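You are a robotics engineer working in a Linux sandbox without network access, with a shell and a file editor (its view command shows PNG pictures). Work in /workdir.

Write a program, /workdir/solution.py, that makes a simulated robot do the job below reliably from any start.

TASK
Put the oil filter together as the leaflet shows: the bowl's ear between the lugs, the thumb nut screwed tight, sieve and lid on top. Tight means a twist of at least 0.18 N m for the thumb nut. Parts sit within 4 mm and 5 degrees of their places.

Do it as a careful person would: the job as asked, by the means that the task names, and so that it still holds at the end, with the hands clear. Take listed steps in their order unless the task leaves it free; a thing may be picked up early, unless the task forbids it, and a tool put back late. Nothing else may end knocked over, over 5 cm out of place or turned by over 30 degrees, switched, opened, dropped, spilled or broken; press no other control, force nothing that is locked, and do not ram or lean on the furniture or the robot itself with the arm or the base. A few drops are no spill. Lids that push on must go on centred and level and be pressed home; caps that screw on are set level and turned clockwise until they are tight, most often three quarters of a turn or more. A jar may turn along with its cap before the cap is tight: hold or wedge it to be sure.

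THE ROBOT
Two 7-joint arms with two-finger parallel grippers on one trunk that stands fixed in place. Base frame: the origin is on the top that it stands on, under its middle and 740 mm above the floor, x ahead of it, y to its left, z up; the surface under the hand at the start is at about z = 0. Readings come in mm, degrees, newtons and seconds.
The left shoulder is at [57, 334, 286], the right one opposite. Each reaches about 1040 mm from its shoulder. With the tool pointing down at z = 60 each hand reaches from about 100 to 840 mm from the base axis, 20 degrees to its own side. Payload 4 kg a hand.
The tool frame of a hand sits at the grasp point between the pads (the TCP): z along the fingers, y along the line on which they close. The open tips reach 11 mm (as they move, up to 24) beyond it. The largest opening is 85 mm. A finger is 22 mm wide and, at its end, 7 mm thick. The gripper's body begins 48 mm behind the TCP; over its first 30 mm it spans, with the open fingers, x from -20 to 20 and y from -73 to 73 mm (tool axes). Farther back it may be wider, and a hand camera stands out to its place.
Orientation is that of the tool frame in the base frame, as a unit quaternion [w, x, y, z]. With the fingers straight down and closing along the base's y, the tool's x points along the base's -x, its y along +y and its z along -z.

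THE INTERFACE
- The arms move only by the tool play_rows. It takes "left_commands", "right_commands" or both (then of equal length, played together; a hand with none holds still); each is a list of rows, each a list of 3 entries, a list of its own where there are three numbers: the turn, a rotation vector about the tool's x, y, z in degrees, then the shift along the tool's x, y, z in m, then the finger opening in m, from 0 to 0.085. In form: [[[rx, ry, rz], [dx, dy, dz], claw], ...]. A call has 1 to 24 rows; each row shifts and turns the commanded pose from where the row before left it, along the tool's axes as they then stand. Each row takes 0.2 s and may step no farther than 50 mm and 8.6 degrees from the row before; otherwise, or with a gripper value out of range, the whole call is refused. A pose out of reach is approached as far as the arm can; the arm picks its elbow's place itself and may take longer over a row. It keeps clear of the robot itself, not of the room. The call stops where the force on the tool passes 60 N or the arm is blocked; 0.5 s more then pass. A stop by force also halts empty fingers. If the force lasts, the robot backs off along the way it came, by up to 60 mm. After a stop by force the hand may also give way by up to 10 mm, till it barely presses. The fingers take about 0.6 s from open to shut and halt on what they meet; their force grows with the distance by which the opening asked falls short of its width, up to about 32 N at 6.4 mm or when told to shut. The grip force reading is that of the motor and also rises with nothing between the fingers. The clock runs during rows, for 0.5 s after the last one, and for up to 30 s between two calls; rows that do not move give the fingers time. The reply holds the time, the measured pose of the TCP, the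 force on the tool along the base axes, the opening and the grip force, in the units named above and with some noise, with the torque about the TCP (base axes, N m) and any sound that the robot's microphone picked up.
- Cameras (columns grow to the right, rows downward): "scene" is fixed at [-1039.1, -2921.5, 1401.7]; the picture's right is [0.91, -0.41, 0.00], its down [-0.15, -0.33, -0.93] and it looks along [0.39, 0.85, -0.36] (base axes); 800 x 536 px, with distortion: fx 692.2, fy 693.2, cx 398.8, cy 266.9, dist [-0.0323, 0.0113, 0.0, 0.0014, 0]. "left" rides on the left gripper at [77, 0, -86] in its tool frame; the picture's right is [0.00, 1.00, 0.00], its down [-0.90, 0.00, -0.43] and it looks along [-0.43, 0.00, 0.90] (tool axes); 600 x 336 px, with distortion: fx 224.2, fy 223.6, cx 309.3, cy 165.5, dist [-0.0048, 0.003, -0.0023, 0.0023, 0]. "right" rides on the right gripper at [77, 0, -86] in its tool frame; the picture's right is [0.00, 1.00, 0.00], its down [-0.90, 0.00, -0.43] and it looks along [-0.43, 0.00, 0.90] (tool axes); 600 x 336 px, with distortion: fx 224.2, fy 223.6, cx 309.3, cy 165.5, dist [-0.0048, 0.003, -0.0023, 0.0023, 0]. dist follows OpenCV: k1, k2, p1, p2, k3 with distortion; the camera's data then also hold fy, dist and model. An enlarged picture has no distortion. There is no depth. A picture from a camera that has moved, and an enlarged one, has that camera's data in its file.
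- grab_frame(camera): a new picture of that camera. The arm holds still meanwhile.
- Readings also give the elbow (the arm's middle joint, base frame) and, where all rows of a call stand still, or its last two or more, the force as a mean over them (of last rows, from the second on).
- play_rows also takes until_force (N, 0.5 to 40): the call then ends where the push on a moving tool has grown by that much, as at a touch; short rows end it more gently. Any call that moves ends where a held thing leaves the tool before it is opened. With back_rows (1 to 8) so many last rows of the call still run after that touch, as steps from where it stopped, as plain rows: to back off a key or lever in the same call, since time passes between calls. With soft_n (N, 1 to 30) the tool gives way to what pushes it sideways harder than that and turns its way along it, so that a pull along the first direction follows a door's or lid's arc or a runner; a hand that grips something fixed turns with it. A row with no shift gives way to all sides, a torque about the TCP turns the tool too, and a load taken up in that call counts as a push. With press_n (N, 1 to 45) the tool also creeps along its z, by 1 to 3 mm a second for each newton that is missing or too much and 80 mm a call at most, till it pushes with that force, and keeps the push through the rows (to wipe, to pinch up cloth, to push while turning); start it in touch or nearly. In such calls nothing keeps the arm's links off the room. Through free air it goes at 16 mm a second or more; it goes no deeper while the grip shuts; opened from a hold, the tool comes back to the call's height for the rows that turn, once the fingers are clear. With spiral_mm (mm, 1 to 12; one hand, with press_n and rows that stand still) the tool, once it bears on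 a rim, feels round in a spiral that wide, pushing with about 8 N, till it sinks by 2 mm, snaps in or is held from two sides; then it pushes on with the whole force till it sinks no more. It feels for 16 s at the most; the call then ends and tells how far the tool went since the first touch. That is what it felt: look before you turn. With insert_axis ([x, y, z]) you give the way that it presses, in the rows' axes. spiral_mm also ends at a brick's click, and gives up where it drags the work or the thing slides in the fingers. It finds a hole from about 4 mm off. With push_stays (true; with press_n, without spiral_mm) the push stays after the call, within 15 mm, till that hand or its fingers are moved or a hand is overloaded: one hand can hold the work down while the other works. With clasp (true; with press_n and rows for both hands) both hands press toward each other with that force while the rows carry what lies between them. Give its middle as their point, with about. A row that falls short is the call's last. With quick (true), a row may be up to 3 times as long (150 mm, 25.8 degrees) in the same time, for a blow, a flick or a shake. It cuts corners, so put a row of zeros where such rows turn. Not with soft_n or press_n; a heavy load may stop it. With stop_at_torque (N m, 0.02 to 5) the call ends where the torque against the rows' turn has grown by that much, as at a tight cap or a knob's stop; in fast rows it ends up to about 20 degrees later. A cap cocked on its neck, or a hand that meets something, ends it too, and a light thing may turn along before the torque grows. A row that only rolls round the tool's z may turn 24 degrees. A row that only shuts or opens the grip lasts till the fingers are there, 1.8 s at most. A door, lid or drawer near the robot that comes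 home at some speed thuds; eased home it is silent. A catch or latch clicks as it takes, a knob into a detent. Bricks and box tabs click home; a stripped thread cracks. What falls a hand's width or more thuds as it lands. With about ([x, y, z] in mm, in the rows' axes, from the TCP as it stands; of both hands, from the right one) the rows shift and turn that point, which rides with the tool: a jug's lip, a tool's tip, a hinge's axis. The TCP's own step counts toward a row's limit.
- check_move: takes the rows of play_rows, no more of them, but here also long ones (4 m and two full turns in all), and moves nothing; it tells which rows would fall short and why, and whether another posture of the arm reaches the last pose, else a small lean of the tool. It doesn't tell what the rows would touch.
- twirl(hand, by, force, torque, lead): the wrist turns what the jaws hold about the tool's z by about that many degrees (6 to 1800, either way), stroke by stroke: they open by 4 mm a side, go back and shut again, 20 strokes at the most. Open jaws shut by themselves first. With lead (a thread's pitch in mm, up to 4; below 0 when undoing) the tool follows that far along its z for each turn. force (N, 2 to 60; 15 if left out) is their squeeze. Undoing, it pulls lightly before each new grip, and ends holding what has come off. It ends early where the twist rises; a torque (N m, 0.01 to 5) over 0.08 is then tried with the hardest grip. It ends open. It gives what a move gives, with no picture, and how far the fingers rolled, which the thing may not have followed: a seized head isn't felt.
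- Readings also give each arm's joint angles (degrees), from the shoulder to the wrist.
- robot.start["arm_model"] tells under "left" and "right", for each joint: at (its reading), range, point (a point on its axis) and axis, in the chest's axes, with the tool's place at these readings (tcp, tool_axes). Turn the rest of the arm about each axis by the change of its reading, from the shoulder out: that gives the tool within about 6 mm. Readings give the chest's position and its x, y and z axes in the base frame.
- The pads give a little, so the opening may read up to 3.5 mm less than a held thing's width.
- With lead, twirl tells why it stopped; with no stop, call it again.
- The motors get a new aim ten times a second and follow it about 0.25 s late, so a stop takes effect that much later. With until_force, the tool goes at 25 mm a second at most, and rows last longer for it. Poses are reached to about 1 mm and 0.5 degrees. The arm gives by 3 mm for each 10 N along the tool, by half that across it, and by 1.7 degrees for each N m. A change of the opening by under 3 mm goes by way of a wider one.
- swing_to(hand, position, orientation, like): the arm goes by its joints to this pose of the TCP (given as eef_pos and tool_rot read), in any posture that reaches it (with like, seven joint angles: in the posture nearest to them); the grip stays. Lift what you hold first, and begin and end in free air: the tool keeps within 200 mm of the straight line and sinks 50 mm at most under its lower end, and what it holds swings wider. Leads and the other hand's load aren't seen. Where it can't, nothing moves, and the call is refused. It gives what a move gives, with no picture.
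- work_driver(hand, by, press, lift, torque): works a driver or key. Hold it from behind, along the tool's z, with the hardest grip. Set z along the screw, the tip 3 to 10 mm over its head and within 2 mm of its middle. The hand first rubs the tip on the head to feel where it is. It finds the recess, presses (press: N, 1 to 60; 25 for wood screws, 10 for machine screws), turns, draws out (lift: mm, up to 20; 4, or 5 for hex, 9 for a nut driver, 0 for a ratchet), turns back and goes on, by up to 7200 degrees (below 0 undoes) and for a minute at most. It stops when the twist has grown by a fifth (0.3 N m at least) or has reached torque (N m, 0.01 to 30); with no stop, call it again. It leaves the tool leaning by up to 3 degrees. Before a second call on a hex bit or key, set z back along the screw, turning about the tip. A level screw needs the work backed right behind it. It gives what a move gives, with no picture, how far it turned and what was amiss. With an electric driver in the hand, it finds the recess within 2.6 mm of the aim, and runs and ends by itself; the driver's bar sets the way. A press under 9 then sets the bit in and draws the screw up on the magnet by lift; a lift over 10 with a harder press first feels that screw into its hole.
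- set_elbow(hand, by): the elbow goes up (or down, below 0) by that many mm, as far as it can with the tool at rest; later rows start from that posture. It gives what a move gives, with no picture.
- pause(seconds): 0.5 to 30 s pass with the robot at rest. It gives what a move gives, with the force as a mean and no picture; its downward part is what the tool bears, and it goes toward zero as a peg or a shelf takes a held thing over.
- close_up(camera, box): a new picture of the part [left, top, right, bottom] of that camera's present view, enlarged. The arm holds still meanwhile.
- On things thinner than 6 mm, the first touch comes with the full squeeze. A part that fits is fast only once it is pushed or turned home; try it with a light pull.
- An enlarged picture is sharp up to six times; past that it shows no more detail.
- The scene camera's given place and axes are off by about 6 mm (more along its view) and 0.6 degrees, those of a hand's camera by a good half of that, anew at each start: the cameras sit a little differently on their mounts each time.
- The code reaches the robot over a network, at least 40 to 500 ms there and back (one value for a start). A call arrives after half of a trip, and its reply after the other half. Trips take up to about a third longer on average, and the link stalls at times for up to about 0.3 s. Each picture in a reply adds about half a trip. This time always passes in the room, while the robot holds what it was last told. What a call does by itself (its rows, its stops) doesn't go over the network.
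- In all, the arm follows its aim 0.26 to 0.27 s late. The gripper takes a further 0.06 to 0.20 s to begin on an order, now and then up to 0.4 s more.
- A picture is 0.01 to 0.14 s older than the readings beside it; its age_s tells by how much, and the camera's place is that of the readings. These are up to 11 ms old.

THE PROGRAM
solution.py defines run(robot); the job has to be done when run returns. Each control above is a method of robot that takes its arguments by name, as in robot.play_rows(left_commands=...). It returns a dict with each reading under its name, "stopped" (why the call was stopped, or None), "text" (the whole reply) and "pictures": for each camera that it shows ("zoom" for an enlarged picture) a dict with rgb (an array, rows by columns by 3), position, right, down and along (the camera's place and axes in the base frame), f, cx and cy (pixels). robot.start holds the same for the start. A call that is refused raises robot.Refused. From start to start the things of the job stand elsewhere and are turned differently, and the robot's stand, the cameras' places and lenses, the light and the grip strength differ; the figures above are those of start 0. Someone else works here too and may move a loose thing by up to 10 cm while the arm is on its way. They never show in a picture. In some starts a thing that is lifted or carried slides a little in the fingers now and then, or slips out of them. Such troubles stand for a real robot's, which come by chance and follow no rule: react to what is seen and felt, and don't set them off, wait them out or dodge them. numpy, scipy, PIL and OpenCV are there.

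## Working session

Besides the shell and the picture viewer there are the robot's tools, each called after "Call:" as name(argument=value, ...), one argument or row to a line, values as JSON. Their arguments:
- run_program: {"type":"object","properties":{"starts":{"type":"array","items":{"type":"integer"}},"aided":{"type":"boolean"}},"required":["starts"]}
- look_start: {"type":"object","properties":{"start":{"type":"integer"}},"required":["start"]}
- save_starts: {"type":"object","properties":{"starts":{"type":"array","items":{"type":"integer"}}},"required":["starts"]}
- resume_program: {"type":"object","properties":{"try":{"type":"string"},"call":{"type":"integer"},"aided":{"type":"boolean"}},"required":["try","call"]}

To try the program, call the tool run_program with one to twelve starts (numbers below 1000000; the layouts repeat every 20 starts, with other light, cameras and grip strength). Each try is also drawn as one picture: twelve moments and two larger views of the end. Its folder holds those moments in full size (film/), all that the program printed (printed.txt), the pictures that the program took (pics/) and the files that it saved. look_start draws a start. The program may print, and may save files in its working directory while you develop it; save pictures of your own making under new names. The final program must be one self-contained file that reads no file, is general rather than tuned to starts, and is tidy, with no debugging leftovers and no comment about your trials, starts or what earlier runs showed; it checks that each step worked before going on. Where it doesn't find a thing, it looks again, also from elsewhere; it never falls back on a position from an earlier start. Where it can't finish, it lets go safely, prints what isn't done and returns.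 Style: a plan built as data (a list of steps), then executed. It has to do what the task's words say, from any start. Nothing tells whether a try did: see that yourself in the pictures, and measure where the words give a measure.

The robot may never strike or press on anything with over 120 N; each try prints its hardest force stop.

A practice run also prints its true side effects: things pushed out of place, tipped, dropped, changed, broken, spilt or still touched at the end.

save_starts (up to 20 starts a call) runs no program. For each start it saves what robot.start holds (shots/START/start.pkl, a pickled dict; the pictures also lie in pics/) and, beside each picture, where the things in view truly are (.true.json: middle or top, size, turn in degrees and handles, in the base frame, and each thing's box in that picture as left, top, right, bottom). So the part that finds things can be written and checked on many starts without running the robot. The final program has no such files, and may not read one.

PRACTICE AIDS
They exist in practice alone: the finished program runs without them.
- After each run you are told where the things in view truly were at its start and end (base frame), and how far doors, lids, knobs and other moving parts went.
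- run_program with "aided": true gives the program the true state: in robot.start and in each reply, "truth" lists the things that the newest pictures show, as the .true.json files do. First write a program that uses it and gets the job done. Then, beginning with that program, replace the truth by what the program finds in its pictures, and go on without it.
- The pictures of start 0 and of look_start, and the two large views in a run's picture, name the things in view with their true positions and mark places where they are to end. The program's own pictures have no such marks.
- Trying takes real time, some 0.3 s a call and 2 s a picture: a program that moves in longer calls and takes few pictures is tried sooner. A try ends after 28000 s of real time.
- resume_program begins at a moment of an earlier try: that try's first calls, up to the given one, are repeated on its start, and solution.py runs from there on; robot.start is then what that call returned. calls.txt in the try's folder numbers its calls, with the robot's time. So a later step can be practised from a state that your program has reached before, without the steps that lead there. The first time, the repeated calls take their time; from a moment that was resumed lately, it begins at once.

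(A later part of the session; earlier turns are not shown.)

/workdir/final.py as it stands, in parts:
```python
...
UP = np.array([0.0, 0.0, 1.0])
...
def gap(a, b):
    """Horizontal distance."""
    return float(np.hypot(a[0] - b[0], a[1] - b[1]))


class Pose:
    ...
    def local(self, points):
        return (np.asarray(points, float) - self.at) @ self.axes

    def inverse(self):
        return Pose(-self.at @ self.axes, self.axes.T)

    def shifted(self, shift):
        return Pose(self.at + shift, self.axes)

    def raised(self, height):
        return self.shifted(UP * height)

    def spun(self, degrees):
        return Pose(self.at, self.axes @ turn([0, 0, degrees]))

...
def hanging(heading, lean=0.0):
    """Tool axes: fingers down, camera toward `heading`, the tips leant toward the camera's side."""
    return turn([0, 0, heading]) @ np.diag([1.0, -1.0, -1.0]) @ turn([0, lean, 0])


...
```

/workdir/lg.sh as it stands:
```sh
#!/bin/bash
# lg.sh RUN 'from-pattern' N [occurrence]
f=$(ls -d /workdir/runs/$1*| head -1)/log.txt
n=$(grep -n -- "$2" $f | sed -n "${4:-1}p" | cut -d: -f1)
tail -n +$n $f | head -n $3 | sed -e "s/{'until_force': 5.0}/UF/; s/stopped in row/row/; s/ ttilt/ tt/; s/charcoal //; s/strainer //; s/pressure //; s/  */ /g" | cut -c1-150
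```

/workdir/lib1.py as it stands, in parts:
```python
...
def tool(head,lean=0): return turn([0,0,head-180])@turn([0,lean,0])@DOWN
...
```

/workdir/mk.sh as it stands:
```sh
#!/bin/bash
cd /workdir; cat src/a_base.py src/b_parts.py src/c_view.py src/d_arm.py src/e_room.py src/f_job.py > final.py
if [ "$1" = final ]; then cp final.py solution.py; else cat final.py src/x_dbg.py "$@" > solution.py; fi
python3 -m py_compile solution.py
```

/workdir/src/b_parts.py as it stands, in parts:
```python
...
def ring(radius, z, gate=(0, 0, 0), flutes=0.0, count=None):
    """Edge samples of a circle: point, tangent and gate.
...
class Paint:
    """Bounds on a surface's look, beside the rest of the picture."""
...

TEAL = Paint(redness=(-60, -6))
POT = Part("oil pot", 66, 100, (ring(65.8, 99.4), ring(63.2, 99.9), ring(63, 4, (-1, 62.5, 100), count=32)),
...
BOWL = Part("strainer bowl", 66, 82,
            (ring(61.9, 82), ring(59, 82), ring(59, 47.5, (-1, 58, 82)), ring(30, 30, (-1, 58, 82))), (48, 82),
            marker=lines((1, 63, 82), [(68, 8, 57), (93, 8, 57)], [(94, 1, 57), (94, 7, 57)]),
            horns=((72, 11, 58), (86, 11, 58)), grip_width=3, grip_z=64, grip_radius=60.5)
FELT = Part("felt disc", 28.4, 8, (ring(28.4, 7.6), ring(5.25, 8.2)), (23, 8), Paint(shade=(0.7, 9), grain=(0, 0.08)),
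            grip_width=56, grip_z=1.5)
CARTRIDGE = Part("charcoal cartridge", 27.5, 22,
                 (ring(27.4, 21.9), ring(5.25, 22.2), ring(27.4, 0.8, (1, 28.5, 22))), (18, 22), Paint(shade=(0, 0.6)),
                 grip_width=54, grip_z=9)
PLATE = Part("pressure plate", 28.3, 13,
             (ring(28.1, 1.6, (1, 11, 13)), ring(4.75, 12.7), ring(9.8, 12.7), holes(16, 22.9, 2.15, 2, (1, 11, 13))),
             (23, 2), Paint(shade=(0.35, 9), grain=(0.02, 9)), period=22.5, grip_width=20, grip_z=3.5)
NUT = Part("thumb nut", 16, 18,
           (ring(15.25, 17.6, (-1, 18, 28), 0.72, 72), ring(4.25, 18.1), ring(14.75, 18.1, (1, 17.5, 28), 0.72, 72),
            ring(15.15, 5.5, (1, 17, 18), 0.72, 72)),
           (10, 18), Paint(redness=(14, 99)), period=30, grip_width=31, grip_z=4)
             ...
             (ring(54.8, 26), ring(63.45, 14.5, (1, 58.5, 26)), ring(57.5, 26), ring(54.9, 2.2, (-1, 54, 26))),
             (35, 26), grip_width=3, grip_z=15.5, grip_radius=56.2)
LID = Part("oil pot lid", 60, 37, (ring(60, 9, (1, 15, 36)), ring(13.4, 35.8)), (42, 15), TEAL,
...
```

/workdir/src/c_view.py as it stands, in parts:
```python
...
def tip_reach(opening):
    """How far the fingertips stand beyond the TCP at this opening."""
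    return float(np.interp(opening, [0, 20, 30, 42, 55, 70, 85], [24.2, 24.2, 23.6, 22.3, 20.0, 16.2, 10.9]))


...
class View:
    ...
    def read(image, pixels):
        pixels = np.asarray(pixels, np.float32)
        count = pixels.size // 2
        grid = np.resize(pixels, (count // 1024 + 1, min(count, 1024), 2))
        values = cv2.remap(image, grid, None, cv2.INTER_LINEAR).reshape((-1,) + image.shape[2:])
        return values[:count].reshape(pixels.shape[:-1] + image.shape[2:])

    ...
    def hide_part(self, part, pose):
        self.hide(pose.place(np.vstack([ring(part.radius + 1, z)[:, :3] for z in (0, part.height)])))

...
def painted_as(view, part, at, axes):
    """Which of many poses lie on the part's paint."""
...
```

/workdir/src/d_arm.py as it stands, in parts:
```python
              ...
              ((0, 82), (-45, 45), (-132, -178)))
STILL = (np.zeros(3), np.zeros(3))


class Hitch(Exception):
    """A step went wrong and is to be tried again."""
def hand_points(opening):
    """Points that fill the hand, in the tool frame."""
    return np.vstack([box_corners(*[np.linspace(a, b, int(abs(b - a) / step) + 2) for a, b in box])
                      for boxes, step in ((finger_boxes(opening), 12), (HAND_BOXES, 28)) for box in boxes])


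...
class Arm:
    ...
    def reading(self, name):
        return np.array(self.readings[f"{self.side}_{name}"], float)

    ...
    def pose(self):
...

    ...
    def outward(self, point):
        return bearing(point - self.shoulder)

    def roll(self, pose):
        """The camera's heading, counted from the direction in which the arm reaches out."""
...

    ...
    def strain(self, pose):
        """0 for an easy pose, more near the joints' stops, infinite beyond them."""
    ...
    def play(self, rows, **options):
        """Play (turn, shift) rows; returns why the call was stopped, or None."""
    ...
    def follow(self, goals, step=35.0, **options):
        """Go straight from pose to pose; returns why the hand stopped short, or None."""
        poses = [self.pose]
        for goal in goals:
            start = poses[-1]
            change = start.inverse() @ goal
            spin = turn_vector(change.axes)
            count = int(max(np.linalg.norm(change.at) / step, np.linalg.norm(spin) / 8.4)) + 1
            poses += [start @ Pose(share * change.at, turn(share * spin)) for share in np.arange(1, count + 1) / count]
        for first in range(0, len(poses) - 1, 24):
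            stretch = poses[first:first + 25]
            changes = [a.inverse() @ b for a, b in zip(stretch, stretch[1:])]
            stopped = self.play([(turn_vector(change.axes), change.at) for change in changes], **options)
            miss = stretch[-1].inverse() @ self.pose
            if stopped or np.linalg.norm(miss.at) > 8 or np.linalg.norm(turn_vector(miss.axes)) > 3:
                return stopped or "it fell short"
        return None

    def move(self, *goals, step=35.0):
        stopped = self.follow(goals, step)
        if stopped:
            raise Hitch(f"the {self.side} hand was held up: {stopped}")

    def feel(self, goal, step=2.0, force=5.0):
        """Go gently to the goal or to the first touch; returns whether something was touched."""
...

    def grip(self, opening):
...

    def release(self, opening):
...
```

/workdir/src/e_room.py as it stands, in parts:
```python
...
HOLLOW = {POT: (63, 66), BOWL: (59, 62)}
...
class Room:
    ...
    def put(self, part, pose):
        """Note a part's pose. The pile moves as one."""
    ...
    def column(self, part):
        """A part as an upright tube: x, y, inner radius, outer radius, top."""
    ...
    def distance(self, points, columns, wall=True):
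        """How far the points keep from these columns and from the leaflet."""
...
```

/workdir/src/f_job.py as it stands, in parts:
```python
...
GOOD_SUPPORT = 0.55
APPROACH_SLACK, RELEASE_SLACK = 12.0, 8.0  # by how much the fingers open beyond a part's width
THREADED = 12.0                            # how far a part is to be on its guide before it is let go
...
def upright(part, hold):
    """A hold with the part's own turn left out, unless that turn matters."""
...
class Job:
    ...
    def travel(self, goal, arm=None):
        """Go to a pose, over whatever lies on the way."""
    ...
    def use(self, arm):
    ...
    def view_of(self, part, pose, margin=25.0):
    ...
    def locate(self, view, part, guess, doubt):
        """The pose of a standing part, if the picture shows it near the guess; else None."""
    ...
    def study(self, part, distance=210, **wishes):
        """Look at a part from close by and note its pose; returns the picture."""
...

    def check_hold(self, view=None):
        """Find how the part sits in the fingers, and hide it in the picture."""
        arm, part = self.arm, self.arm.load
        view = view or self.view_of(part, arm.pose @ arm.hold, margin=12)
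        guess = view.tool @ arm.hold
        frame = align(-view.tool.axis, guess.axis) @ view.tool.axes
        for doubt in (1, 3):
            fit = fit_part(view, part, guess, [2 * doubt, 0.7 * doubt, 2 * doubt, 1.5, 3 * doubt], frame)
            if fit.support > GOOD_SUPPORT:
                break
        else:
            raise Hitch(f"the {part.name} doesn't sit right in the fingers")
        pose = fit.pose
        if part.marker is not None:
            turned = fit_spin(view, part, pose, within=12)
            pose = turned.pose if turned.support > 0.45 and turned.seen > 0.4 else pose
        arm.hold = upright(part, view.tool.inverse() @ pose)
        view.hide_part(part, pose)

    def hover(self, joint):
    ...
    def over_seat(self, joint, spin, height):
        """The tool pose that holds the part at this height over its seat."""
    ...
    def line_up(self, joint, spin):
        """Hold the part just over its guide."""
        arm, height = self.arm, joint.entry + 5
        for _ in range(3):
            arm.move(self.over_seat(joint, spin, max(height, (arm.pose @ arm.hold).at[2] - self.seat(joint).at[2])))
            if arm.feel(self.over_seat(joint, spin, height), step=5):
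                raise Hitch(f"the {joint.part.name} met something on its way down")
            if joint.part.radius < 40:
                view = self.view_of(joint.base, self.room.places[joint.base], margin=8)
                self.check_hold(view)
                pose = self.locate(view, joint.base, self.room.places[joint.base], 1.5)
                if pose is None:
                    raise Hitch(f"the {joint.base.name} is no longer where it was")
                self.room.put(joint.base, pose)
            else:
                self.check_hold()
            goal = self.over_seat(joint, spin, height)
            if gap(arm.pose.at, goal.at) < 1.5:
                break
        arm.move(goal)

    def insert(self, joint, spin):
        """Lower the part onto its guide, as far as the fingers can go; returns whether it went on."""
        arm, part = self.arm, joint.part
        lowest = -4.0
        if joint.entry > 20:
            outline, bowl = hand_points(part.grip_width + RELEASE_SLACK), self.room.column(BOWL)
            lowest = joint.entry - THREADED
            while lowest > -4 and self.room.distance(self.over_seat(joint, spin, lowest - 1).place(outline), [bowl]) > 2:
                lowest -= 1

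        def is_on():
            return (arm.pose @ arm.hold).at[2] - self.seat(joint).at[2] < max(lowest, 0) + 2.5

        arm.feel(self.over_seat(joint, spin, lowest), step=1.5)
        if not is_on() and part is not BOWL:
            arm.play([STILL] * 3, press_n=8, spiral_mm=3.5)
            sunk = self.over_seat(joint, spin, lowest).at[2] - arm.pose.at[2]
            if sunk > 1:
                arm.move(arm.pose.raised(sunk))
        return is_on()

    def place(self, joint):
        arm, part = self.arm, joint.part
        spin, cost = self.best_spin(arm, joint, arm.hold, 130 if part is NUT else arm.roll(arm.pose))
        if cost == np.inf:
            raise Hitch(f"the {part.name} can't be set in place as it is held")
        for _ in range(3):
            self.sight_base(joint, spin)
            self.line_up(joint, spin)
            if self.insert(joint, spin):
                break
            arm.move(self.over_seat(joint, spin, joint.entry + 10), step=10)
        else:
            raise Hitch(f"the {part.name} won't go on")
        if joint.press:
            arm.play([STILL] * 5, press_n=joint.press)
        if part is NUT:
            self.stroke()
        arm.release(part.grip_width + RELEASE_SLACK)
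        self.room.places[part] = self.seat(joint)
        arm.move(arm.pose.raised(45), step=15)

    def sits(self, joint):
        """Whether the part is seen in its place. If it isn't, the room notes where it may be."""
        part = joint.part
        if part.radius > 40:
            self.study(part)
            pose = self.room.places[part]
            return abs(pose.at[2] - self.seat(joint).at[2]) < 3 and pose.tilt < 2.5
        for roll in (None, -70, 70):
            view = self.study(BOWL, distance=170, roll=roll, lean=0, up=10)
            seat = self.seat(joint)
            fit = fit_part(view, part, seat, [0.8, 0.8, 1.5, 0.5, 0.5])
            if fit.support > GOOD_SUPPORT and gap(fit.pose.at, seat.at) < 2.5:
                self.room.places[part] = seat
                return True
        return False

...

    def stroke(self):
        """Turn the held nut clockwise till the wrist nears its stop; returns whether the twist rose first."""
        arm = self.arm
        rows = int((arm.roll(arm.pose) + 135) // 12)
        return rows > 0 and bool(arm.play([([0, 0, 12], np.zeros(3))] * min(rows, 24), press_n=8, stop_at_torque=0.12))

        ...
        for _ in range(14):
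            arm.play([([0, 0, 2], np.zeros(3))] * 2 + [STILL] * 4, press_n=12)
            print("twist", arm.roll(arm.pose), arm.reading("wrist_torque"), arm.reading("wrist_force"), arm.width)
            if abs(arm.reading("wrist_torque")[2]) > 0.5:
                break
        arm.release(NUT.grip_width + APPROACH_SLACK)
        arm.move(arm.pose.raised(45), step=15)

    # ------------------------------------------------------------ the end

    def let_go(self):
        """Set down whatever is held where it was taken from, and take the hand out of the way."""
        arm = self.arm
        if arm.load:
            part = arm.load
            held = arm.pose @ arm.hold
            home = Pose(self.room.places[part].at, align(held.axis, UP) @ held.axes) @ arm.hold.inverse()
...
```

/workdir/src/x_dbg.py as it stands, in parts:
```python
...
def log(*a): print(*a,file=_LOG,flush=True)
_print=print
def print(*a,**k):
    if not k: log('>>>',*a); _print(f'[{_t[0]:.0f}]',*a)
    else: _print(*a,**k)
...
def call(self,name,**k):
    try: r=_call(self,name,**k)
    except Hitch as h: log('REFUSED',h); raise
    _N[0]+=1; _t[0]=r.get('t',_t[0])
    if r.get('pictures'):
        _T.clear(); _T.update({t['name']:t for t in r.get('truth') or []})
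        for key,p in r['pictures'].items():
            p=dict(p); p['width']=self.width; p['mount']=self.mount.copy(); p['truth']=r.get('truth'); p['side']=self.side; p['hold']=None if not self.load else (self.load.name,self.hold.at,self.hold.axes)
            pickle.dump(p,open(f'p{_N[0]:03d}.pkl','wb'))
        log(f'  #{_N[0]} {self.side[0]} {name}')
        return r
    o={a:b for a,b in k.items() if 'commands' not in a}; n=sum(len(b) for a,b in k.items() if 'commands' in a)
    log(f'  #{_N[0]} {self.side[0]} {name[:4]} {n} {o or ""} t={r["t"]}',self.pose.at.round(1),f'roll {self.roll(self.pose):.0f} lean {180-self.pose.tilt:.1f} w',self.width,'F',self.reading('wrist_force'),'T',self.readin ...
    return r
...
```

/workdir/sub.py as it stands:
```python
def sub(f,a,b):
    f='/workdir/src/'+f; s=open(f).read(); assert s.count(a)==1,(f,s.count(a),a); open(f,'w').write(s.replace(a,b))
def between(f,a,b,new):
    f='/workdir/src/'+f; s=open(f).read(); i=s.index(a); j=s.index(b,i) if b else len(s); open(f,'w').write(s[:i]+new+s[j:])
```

View /workdir/runs/018_start41/film.png

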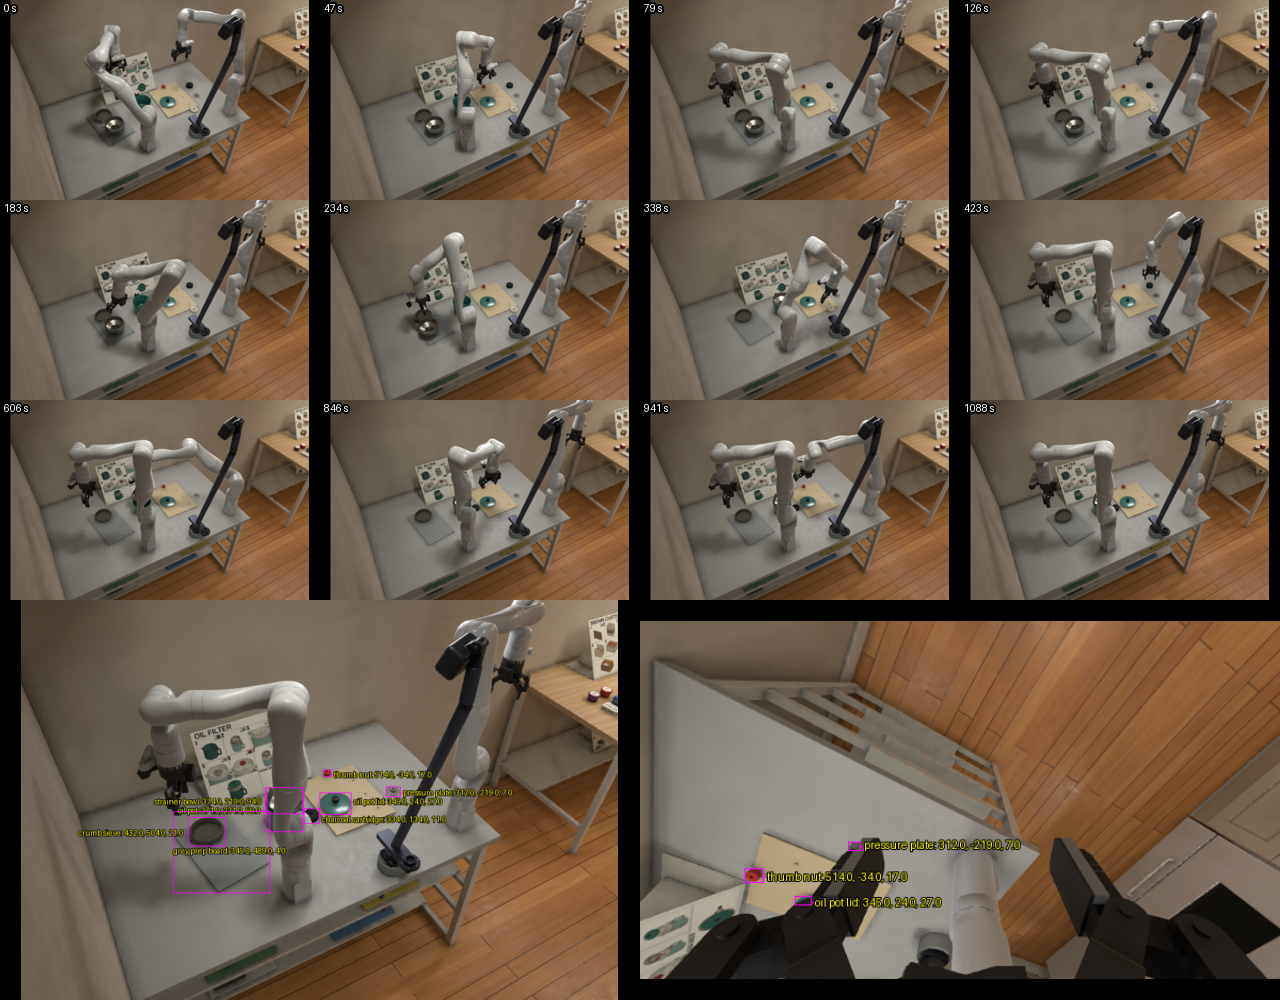

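```bash
cd /workdir && cat > /tmp/ed.py <<'E'
from sub import *
sub('f_job.py','''            outline, bowl = hand_points(part.grip_width + RELEASE_SLACK), self.room.column(BOWL)
            lowest = joint.entry - THREADED
            while lowest > -4 and self.room.distance(self.over_seat(joint, spin, lowest - 1).place(outline), [bowl]) > 2:
                lowest -= 1
''','''            hand = self.room.places[BOWL].local(
                self.over_seat(joint, spin, 0).place(hand_points(part.grip_width + RELEASE_SLACK)))
            too_wide = hand[np.hypot(hand[:, 0], hand[:, 1]) > HOLLOW[BOWL][0] - 3]
            lowest = np.clip(BOWL.height + 2 - too_wide[:, 2].min(), lowest, joint.entry - THREADED)
''')
sub('f_job.py','''        if not is_on() and part is not BOWL:''','''        if part is NUT or part is not BOWL and not is_on():''')
sub('f_job.py','''                view = self.view_of(joint.base, self.room.places[joint.base], margin=8)
                self.check_hold(view)
                pose''','''                view = self.view_of(joint.base, self.room.places[joint.base], margin=8)
                view.hide_part(joint.part, view.tool @ arm.hold)
                pose''')
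sub('f_job.py','''                self.room.put(joint.base, pose)
            else:
                self.check_hold()
''','''                self.room.put(joint.base, pose)
            self.check_hold()
''')
sub('f_job.py','''    def check_hold(self, view=None):
        """Find how the part sits in the fingers, and hide it in the picture."""
        arm, part = self.arm, self.arm.load
        view = view or self.view_of''','''    def check_hold(self):
        """Find how the part sits in the fingers."""
        arm, part = self.arm, self.arm.load
        view = self.view_of''')
sub('f_job.py','''        arm.hold = upright(part, view.tool.inverse() @ pose)
        view.hide_part(part, pose)
''','''        arm.hold = upright(part, view.tool.inverse() @ pose)
''')
sub('f_job.py','''            if fit.support > GOOD_SUPPORT:
                break
        else:
            raise Hitch(f"the {part.name} doesn't sit''','''            if fit.support > GOOD_SUPPORT:
                break
        if fit.support < 0.4:
            raise Hitch(f"the {part.name} doesn't sit''')
sub('f_job.py','''            self.stroke()
        arm.release''','''            self.stroke((arm.pose @ arm.hold).at)
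        arm.release''')
between('f_job.py','    def stroke(self):','    # ------------------------------------------------------------ the end','''    def stroke(self, axis):
        """Turn the held nut clockwise till the wrist nears its stop; returns why it stopped sooner, or None."""
        arm, start = self.arm, self.arm.pose
        goals = [Pose(axis).spun(-turned) @ start.shifted(-axis) for turned in np.arange(8, arm.roll(start) + 136, 8)]
        return arm.follow(goals, press_n=8, stop_at_torque=0.12)

    def tighten(self):
        self.study(BOWL)
        top = self.room.places[BOWL].place([0, 0, 77.5])
        self.use(min(self.arms.values(),
                     key=lambda arm: arm.strain(Pose(top, hanging(arm.outward(top)))) + 0.5 * (arm is not self.arm)))
        arm = self.arm
        arm.grip(NUT.grip_width + APPROACH_SLACK)
        self.travel(Pose(top + 40 * UP, hanging(arm.outward(top) + 135)))
        bowl = self.locate(self.view_of(BOWL, self.room.places[BOWL], margin=0), BOWL, self.room.places[BOWL], 2)
        if bowl is None:
            raise Hitch("the bowl is no longer where it was")
        self.room.put(BOWL, bowl)
        grasp = Pose([*bowl.at[:2], top[2]], arm.pose.axes)
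        if arm.feel(grasp, step=4):
            raise Hitch("the fingers met something on their way to the nut")
        for _ in range(14):
            arm.grip(0)
            if abs(arm.width - NUT.grip_width) > 3:
                raise Hitch("the fingers missed the nut")
            if self.stroke(arm.pose.at):
                break
            arm.grip(NUT.grip_width + APPROACH_SLACK)
            back = 135 - arm.roll(arm.pose)
            arm.play([([0, 0, -back / (back // 24 + 1)], np.zeros(3))] * int(back // 24 + 1))
            arm.move(grasp)
        for _ in range(12):
            arm.play([([0, 0, 2], np.zeros(3))] * 2 + [STILL] * 4, press_n=8)
            print("twist", round(arm.roll(arm.pose),1), arm.reading("wrist_torque")[2], arm.width)
            if abs(arm.reading("wrist_torque")[2]) > 0.5:
                break
        arm.release(NUT.grip_width + APPROACH_SLACK)
        arm.move(arm.pose.raised(45), step=15)

''')
sub('d_arm.py','''        stopped = self.follow(goals, step)
        if stopped:''','''        stopped = self.follow(goals, step)
        if stopped == SHORT and np.linalg.norm(self.pose.at - goals[-1].at) < 20:  # a push had left the arm bent
            stopped = self.follow(goals[-1:], step)
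        if stopped:''')
sub('d_arm.py','''return stopped or "it fell short"''','''return stopped or SHORT''')
sub('d_arm.py','''STILL = (np.zeros(3), np.zeros(3))
''','''STILL = (np.zeros(3), np.zeros(3))
SHORT = "it fell short"
''')
sub('b_parts.py','''ring(30, 30, (-1, 58, 82))), (48, 82),
''','''ring(30, 30, (-1, 58, 82))), (48, 82), STEEL,
''')
sub('b_parts.py','TEAL = Paint(redness=(-60, -6))','TEAL, STEEL = Paint(redness=(-60, -6)), Paint(redness=(-6, 30))')
sub('b_parts.py','(35, 26), grip_width=3','(35, 26), STEEL, grip_width=3')
sub('f_job.py','''            if fit.support > GOOD_SUPPORT and gap(fit.pose.at, seat.at) < 2.5:''','''            if (fit.support > 0.5 and gap(fit.pose.at, seat.at) < 2.5
                    and (part is not NUT or painted_as(view, part, seat.at[None], seat.axes[None])[0])):''')
sub('x_dbg.py','''    if not k: log('>>>',*a); _print(f'[{_t[0]:.0f}]',*a)''','''    if a and a[0]=='twist': log('>>>',*a)
    elif not k: log('>>>',*a); _print(f'[{_t[0]:.0f}]',*[str(x)[:150] for x in a])''')
sub('x_dbg.py',"""r['stopped'][:90],r.get('heard') or '')""","""r['stopped'][:130],r.get('heard') or '')
    if 'spiral_mm' in k or 'sound' in r['text'] or 'hear' in r['text']: log('        text',[l for l in r['text'].split('\\n') if not l.startswith(('left_','right_','t:','chest','truth'))][:4])""")
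E
python3 /tmp/ed.py && ./mk.sh && echo ok; python3 - <<'E'
for f in ('a_base','b_parts','c_view','d_arm','e_room'): exec(open(f'/workdir/src/{f}.py').read())
for part,seat in ((FELT,4),(CARTRIDGE,12),(PLATE,34)):
    tcp=Pose([0,0,seat+part.grip_z+tip_reach(part.grip_width)],hanging(0))
    h=tcp.place(hand_points(part.grip_width+8)); w=h[np.hypot(h[:,0],h[:,1])>56]; lo=84-w[:,2].min(); print(part.name,lo,'TCP',44+tcp.at[2]+lo)
E
```

```text
ok
felt disc 35.47333333333333 TCP 104.72
charcoal cartridge 20.049743589743592 TCP 105.22666666666666
pressure plate -25.700000000000003 TCP 80.0
```

Call:
run_program(
  starts=[46,47,48,49,50,51],
  aided=true,
)

```text
start 46: the program ran to its end; ended at 885 s after 348 calls; force stops 0; side effects: none; picture: runs/019_start46/film.png
truly, at the start (base frame, mm): oil pot middle [256.0, 259.0, 56.0], turned 178.0 degrees; strainer bowl middle [278.0, 533.0, 49.0], turned 28.0 degrees; felt disc middle [469.0, -231.0, 4.0], turned 46.0 degrees; charcoal cartridge middle [124.0, 1.0, 11.0], turned -18.0 degrees; pressure plate middle [371.0, -171.0, 12.0], turned -140.0 degrees; crumb sieve middle [432.0, 515.0, 21.0], turned -94.0 degrees; oil pot lid middle [326.0, 22.0, 27.0], turned -62.0 degrees; thumb nut middle [501.0, -48.0, 17.0], turned 26.0 degrees; oil filter leaflet middle [630.0, 234.0, 133.0], turned -90.0 degrees; beige prep board middle [365.0, -31.0, 7.0], turned -90.0 degrees
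truly, at the end (base frame, mm): oil pot middle [257.0, 260.0, 56.0], turned 178.0 degrees; strainer bowl middle [254.0, 259.0, 85.0], turned 176.0 degrees; crumb sieve middle [268.0, 258.0, 127.0], turned -125.0 degrees; oil pot lid middle [268.0, 256.0, 152.0], turned -18.0 degrees; grey prep board middle [344.0, 521.0, 4.0], turned -94.0 degrees
[290] put the felt disc on the stud: the felt disc is no longer where it was
[816] put the lid on: the fingers missed the oil pot lid
[885] The oil filter is put together.

start 47: the program ran to its end; ended at 330 s after 127 calls; force stops 0; side effects: none; picture: runs/019_start47/film.png
truly, at the start (base frame, mm): oil pot middle [370.0, 136.0, 56.0], turned -163.0 degrees; strainer bowl middle [238.0, 357.0, 49.0], turned -156.0 degrees; felt disc middle [224.0, -171.0, 12.0], turned 113.0 degrees; charcoal cartridge middle [627.0, -235.0, 11.0], turned 97.0 degrees; pressure plate middle [397.0, -176.0, 15.0], turned -178.0 degrees; crumb sieve middle [428.0, 370.0, 21.0], turned -96.0 degrees; oil pot lid middle [345.0, -76.0, 27.0], turned -90.0 degrees; thumb nut middle [504.0, -226.0, 17.0], turned 31.0 degrees; oil filter leaflet middle [630.0, 134.0, 133.0], turned -90.0 degrees; beige prep board middle [365.0, -131.0, 7.0], turned -90.0 degrees; grey prep board middle [341.0, 380.0, 4.0], turned -96.0 degrees
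truly, at the end (base frame, mm): oil pot middle [370.0, 136.0, 56.0], turned -163.0 degrees; strainer bowl middle [368.0, 135.0, 85.0], turned -163.0 degrees; felt disc middle [224.0, -171.0, 12.0], turned 113.0 degrees; charcoal cartridge middle [627.0, -235.0, 11.0], turned 97.0 degrees; pressure plate middle [397.0, -176.0, 15.0], turned -178.0 degrees; crumb sieve middle [428.0, 370.0, 21.0], turned -96.0 degrees; oil pot lid middle [345.0, -76.0, 27.0], turned -90.0 degrees; thumb nut middle [504.0, -226.0, 17.0], turned 31.0 degrees; grey prep board middle [341.0, 380.0, 4.0], turned -96.0 degrees
[241] put the felt disc on the stud: the felt disc is no longer where it was
[252] put the felt disc on the stud: the felt disc is no longer where it was
[262] put the felt disc on the stud: the felt disc is no longer where it was
[273] put the felt disc on the stud: the felt disc is no longer where it was
[286] put the felt disc on the stud: the felt disc is no longer where it was
[300] put the felt disc on the stud: the felt disc is no longer where it was
[312] put the felt disc on the stud: the felt disc is no longer where it was
[322] put the felt disc on the stud: the felt disc is no longer where it was
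[330] Not done: put the felt disc on the stud; put the cartridge on the stud; put the pressure plate on the stud; start the thumb nut on the stud; screw the

start 48: the program ran to its end; ended at 745 s after 314 calls; force stops 0; side effects: none; picture: runs/019_start48/film.png
truly, at the start (base frame, mm): oil pot middle [227.0, 238.0, 56.0], turned -4.0 degrees; strainer bowl middle [174.0, 462.0, 49.0], turned 172.0 degrees; felt disc middle [103.0, 60.0, 12.0], turned -132.0 degrees; charcoal cartridge middle [301.0, -89.0, 19.0], turned -52.0 degrees; pressure plate middle [312.0, -233.0, 7.0], turned -34.0 degrees; crumb sieve middle [342.0, 515.0, 21.0], turned -88.0 degrees; oil pot lid middle [245.0, 24.0, 27.0], turned -90.0 degrees; thumb nut middle [406.0, -92.0, 17.0], turned -104.0 degrees; oil filter leaflet middle [530.0, 234.0, 133.0], turned -90.0 degrees; beige prep board middle [265.0, -31.0, 7.0], turned -90.0 degrees
truly, at the end (base frame, mm): oil pot middle [227.0, 238.0, 56.0], turned -4.0 degrees; strainer bowl middle [229.0, 239.0, 85.0], turned -6.0 degrees; felt disc middle [215.0, 240.0, 52.0], turned -128.0 degrees; charcoal cartridge middle [216.0, 240.0, 67.0], turned -29.0 degrees; pressure plate middle [215.0, 240.0, 84.0], turned 17.0 degrees; crumb sieve middle [215.0, 240.0, 127.0], turned 134.0 degrees; oil pot lid middle [215.0, 240.0, 152.0], turned -64.0 degrees; thumb nut middle [216.0, 240.0, 100.0], turned 24.0 degrees; grey prep board middle [254.0, 511.0, 4.0], turned -88.0 degrees
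[745] The oil filter is put together.

start 49: the program ran to its end; ended at 856 s after 343 calls; force stops 0; side effects: none; picture: runs/019_start49/film.png
truly, at the start (base frame, mm): oil pot middle [254.0, 234.0, 56.0], turned -96.0 degrees; strainer bowl middle [196.0, 495.0, 49.0], turned 32.0 degrees; felt disc middle [119.0, -128.0, 12.0], turned -167.0 degrees; charcoal cartridge middle [484.0, -68.0, 11.0], turned 6.0 degrees; pressure plate middle [104.0, 81.0, 15.0], turned -6.0 degrees; crumb sieve middle [351.0, 488.0, 21.0], turned -90.0 degrees; oil pot lid middle [238.0, 28.0, 27.0], turned -91.0 degrees; thumb nut middle [369.0, -55.0, 17.0], turned 54.0 degrees; beige prep board middle [257.0, -28.0, 7.0], turned -91.0 degrees; oil filter leaflet middle [530.0, 234.0, 133.0], turned -90.0 degrees; grey prep board middle [263.0, 488.0, 4.0], turned -90.0 degrees
truly, at the end (base frame, mm): oil pot middle [254.0, 235.0, 56.0], turned -97.0 degrees; strainer bowl middle [255.0, 234.0, 85.0], turned -98.0 degrees; felt disc middle [256.0, 248.0, 52.0], turned -179.0 degrees; charcoal cartridge middle [256.0, 247.0, 67.0], turned -156.0 degrees; pressure plate middle [257.0, 247.0, 84.0], turned -15.0 degrees; crumb sieve middle [256.0, 247.0, 127.0], turned -114.0 degrees; oil pot lid middle [257.0, 247.0, 152.0], turned -52.0 degrees; grey prep board middle [263.0, 488.0, 4.0], turned -90.0 degrees
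[324] put the cartridge on the stud: the charcoal cartridge has left the fingers
[856] The oil filter is put together.

start 50: the program ran to its end; ended at 962 s after 362 calls; force stops 0; side effects: none; picture: runs/019_start50/film.png
truly, at the start (base frame, mm): oil pot middle [301.0, 238.0, 56.0], turned 116.0 degrees; strainer bowl middle [299.0, 531.0, 49.0], turned -89.0 degrees; felt disc middle [66.0, -108.0, 4.0], turned 98.0 degrees; charcoal cartridge middle [641.0, -173.0, 11.0], turned -117.0 degrees; pressure plate middle [229.0, 58.0, 15.0], turned -175.0 degrees; crumb sieve middle [445.0, 521.0, 21.0], turned -92.0 degrees; oil pot lid middle [345.0, 24.0, 27.0], turned -90.0 degrees; thumb nut middle [496.0, -52.0, 17.0], turned 88.0 degrees; beige prep board middle [365.0, -31.0, 7.0], turned -90.0 degrees; grey prep board middle [357.0, 524.0, 4.0], turned -92.0 degrees; oil filter leaflet middle [630.0, 234.0, 133.0], turned -90.0 degrees
truly, at the end (base frame, mm): oil pot middle [301.0, 238.0, 56.0], turned 115.0 degrees; strainer bowl middle [299.0, 240.0, 85.0], turned 114.0 degrees; crumb sieve middle [305.0, 228.0, 127.0], turned -141.0 degrees; oil pot lid middle [305.0, 227.0, 152.0], turned -64.0 degrees; grey prep board middle [357.0, 524.0, 4.0], turned -92.0 degrees
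[247] set the bowl in the pot, its ear between the lugs: can't see the oil pot past the strainer bowl
[962] The oil filter is put together.

start 51: the program ran to its end; ended at 824 s after 329 calls; force stops 0; side effects: oilpot bowl on the floor; picture: runs/019_start51/film.png
truly, at the start (base frame, mm): oil pot middle [172.0, 156.0, 56.0], turned 178.0 degrees; strainer bowl middle [262.0, 360.0, 49.0], turned 94.0 degrees; felt disc middle [198.0, -228.0, 10.0], turned 162.0 degrees; charcoal cartridge middle [329.0, 90.0, 11.0], turned 0.0 degrees; pressure plate middle [231.0, -117.0, 15.0], turned 170.0 degrees; crumb sieve middle [435.0, 372.0, 21.0], turned -86.0 degrees; oil pot lid middle [345.0, -76.0, 27.0], turned -90.0 degrees; thumb nut middle [497.0, -211.0, 17.0], turned -90.0 degrees; oil filter leaflet middle [630.0, 134.0, 133.0], turned -90.0 degrees; beige prep board middle [365.0, -131.0, 7.0], turned -90.0 degrees; grey prep board middle [348.0, 366.0, 4.0], turned -86.0 degrees
truly, at the end (base frame, mm): oil pot middle [172.0, 156.0, 56.0], turned 178.0 degrees; strainer bowl middle [514.0, -822.0, -699.0], turned -107.0 degrees; felt disc middle [198.0, -228.0, 10.0], turned 162.0 degrees; charcoal cartridge middle [329.0, 90.0, 11.0], turned 0.0 degrees; pressure plate middle [231.0, -117.0, 15.0], turned 170.0 degrees; crumb sieve middle [435.0, 372.0, 21.0], turned -86.0 degrees; oil pot lid middle [345.0, -76.0, 27.0], turned -90.0 degrees; thumb nut middle [497.0, -211.0, 17.0], turned -90.0 degrees
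[225] set the bowl in the pot, its ear between the lugs: the right hand was held up: it fell short
[327] set the bowl in the pot, its ear between the lugs: can't find the strainer bowl
[408] set the bowl in the pot, its ear between the lugs: can't find the strainer bowl
[490] set the bowl in the pot, its ear between the lugs: can't find the strainer bowl
[570] set the bowl in the pot, its ear between the lugs: can't find the strainer bowl
[656] set the bowl in the pot, its ear between the lugs: can't find the strainer bowl
[737] set the bowl in the pot, its ear between the lugs: can't find the strainer bowl
[820] set the bowl in the pot, its ear between the lugs: can't find the strainer bowl
[824] Not done: set the bowl in the pot, its ear between the lugs; put the felt disc on the stud; put the cartridge on the stud; put the pressure plate on t
```

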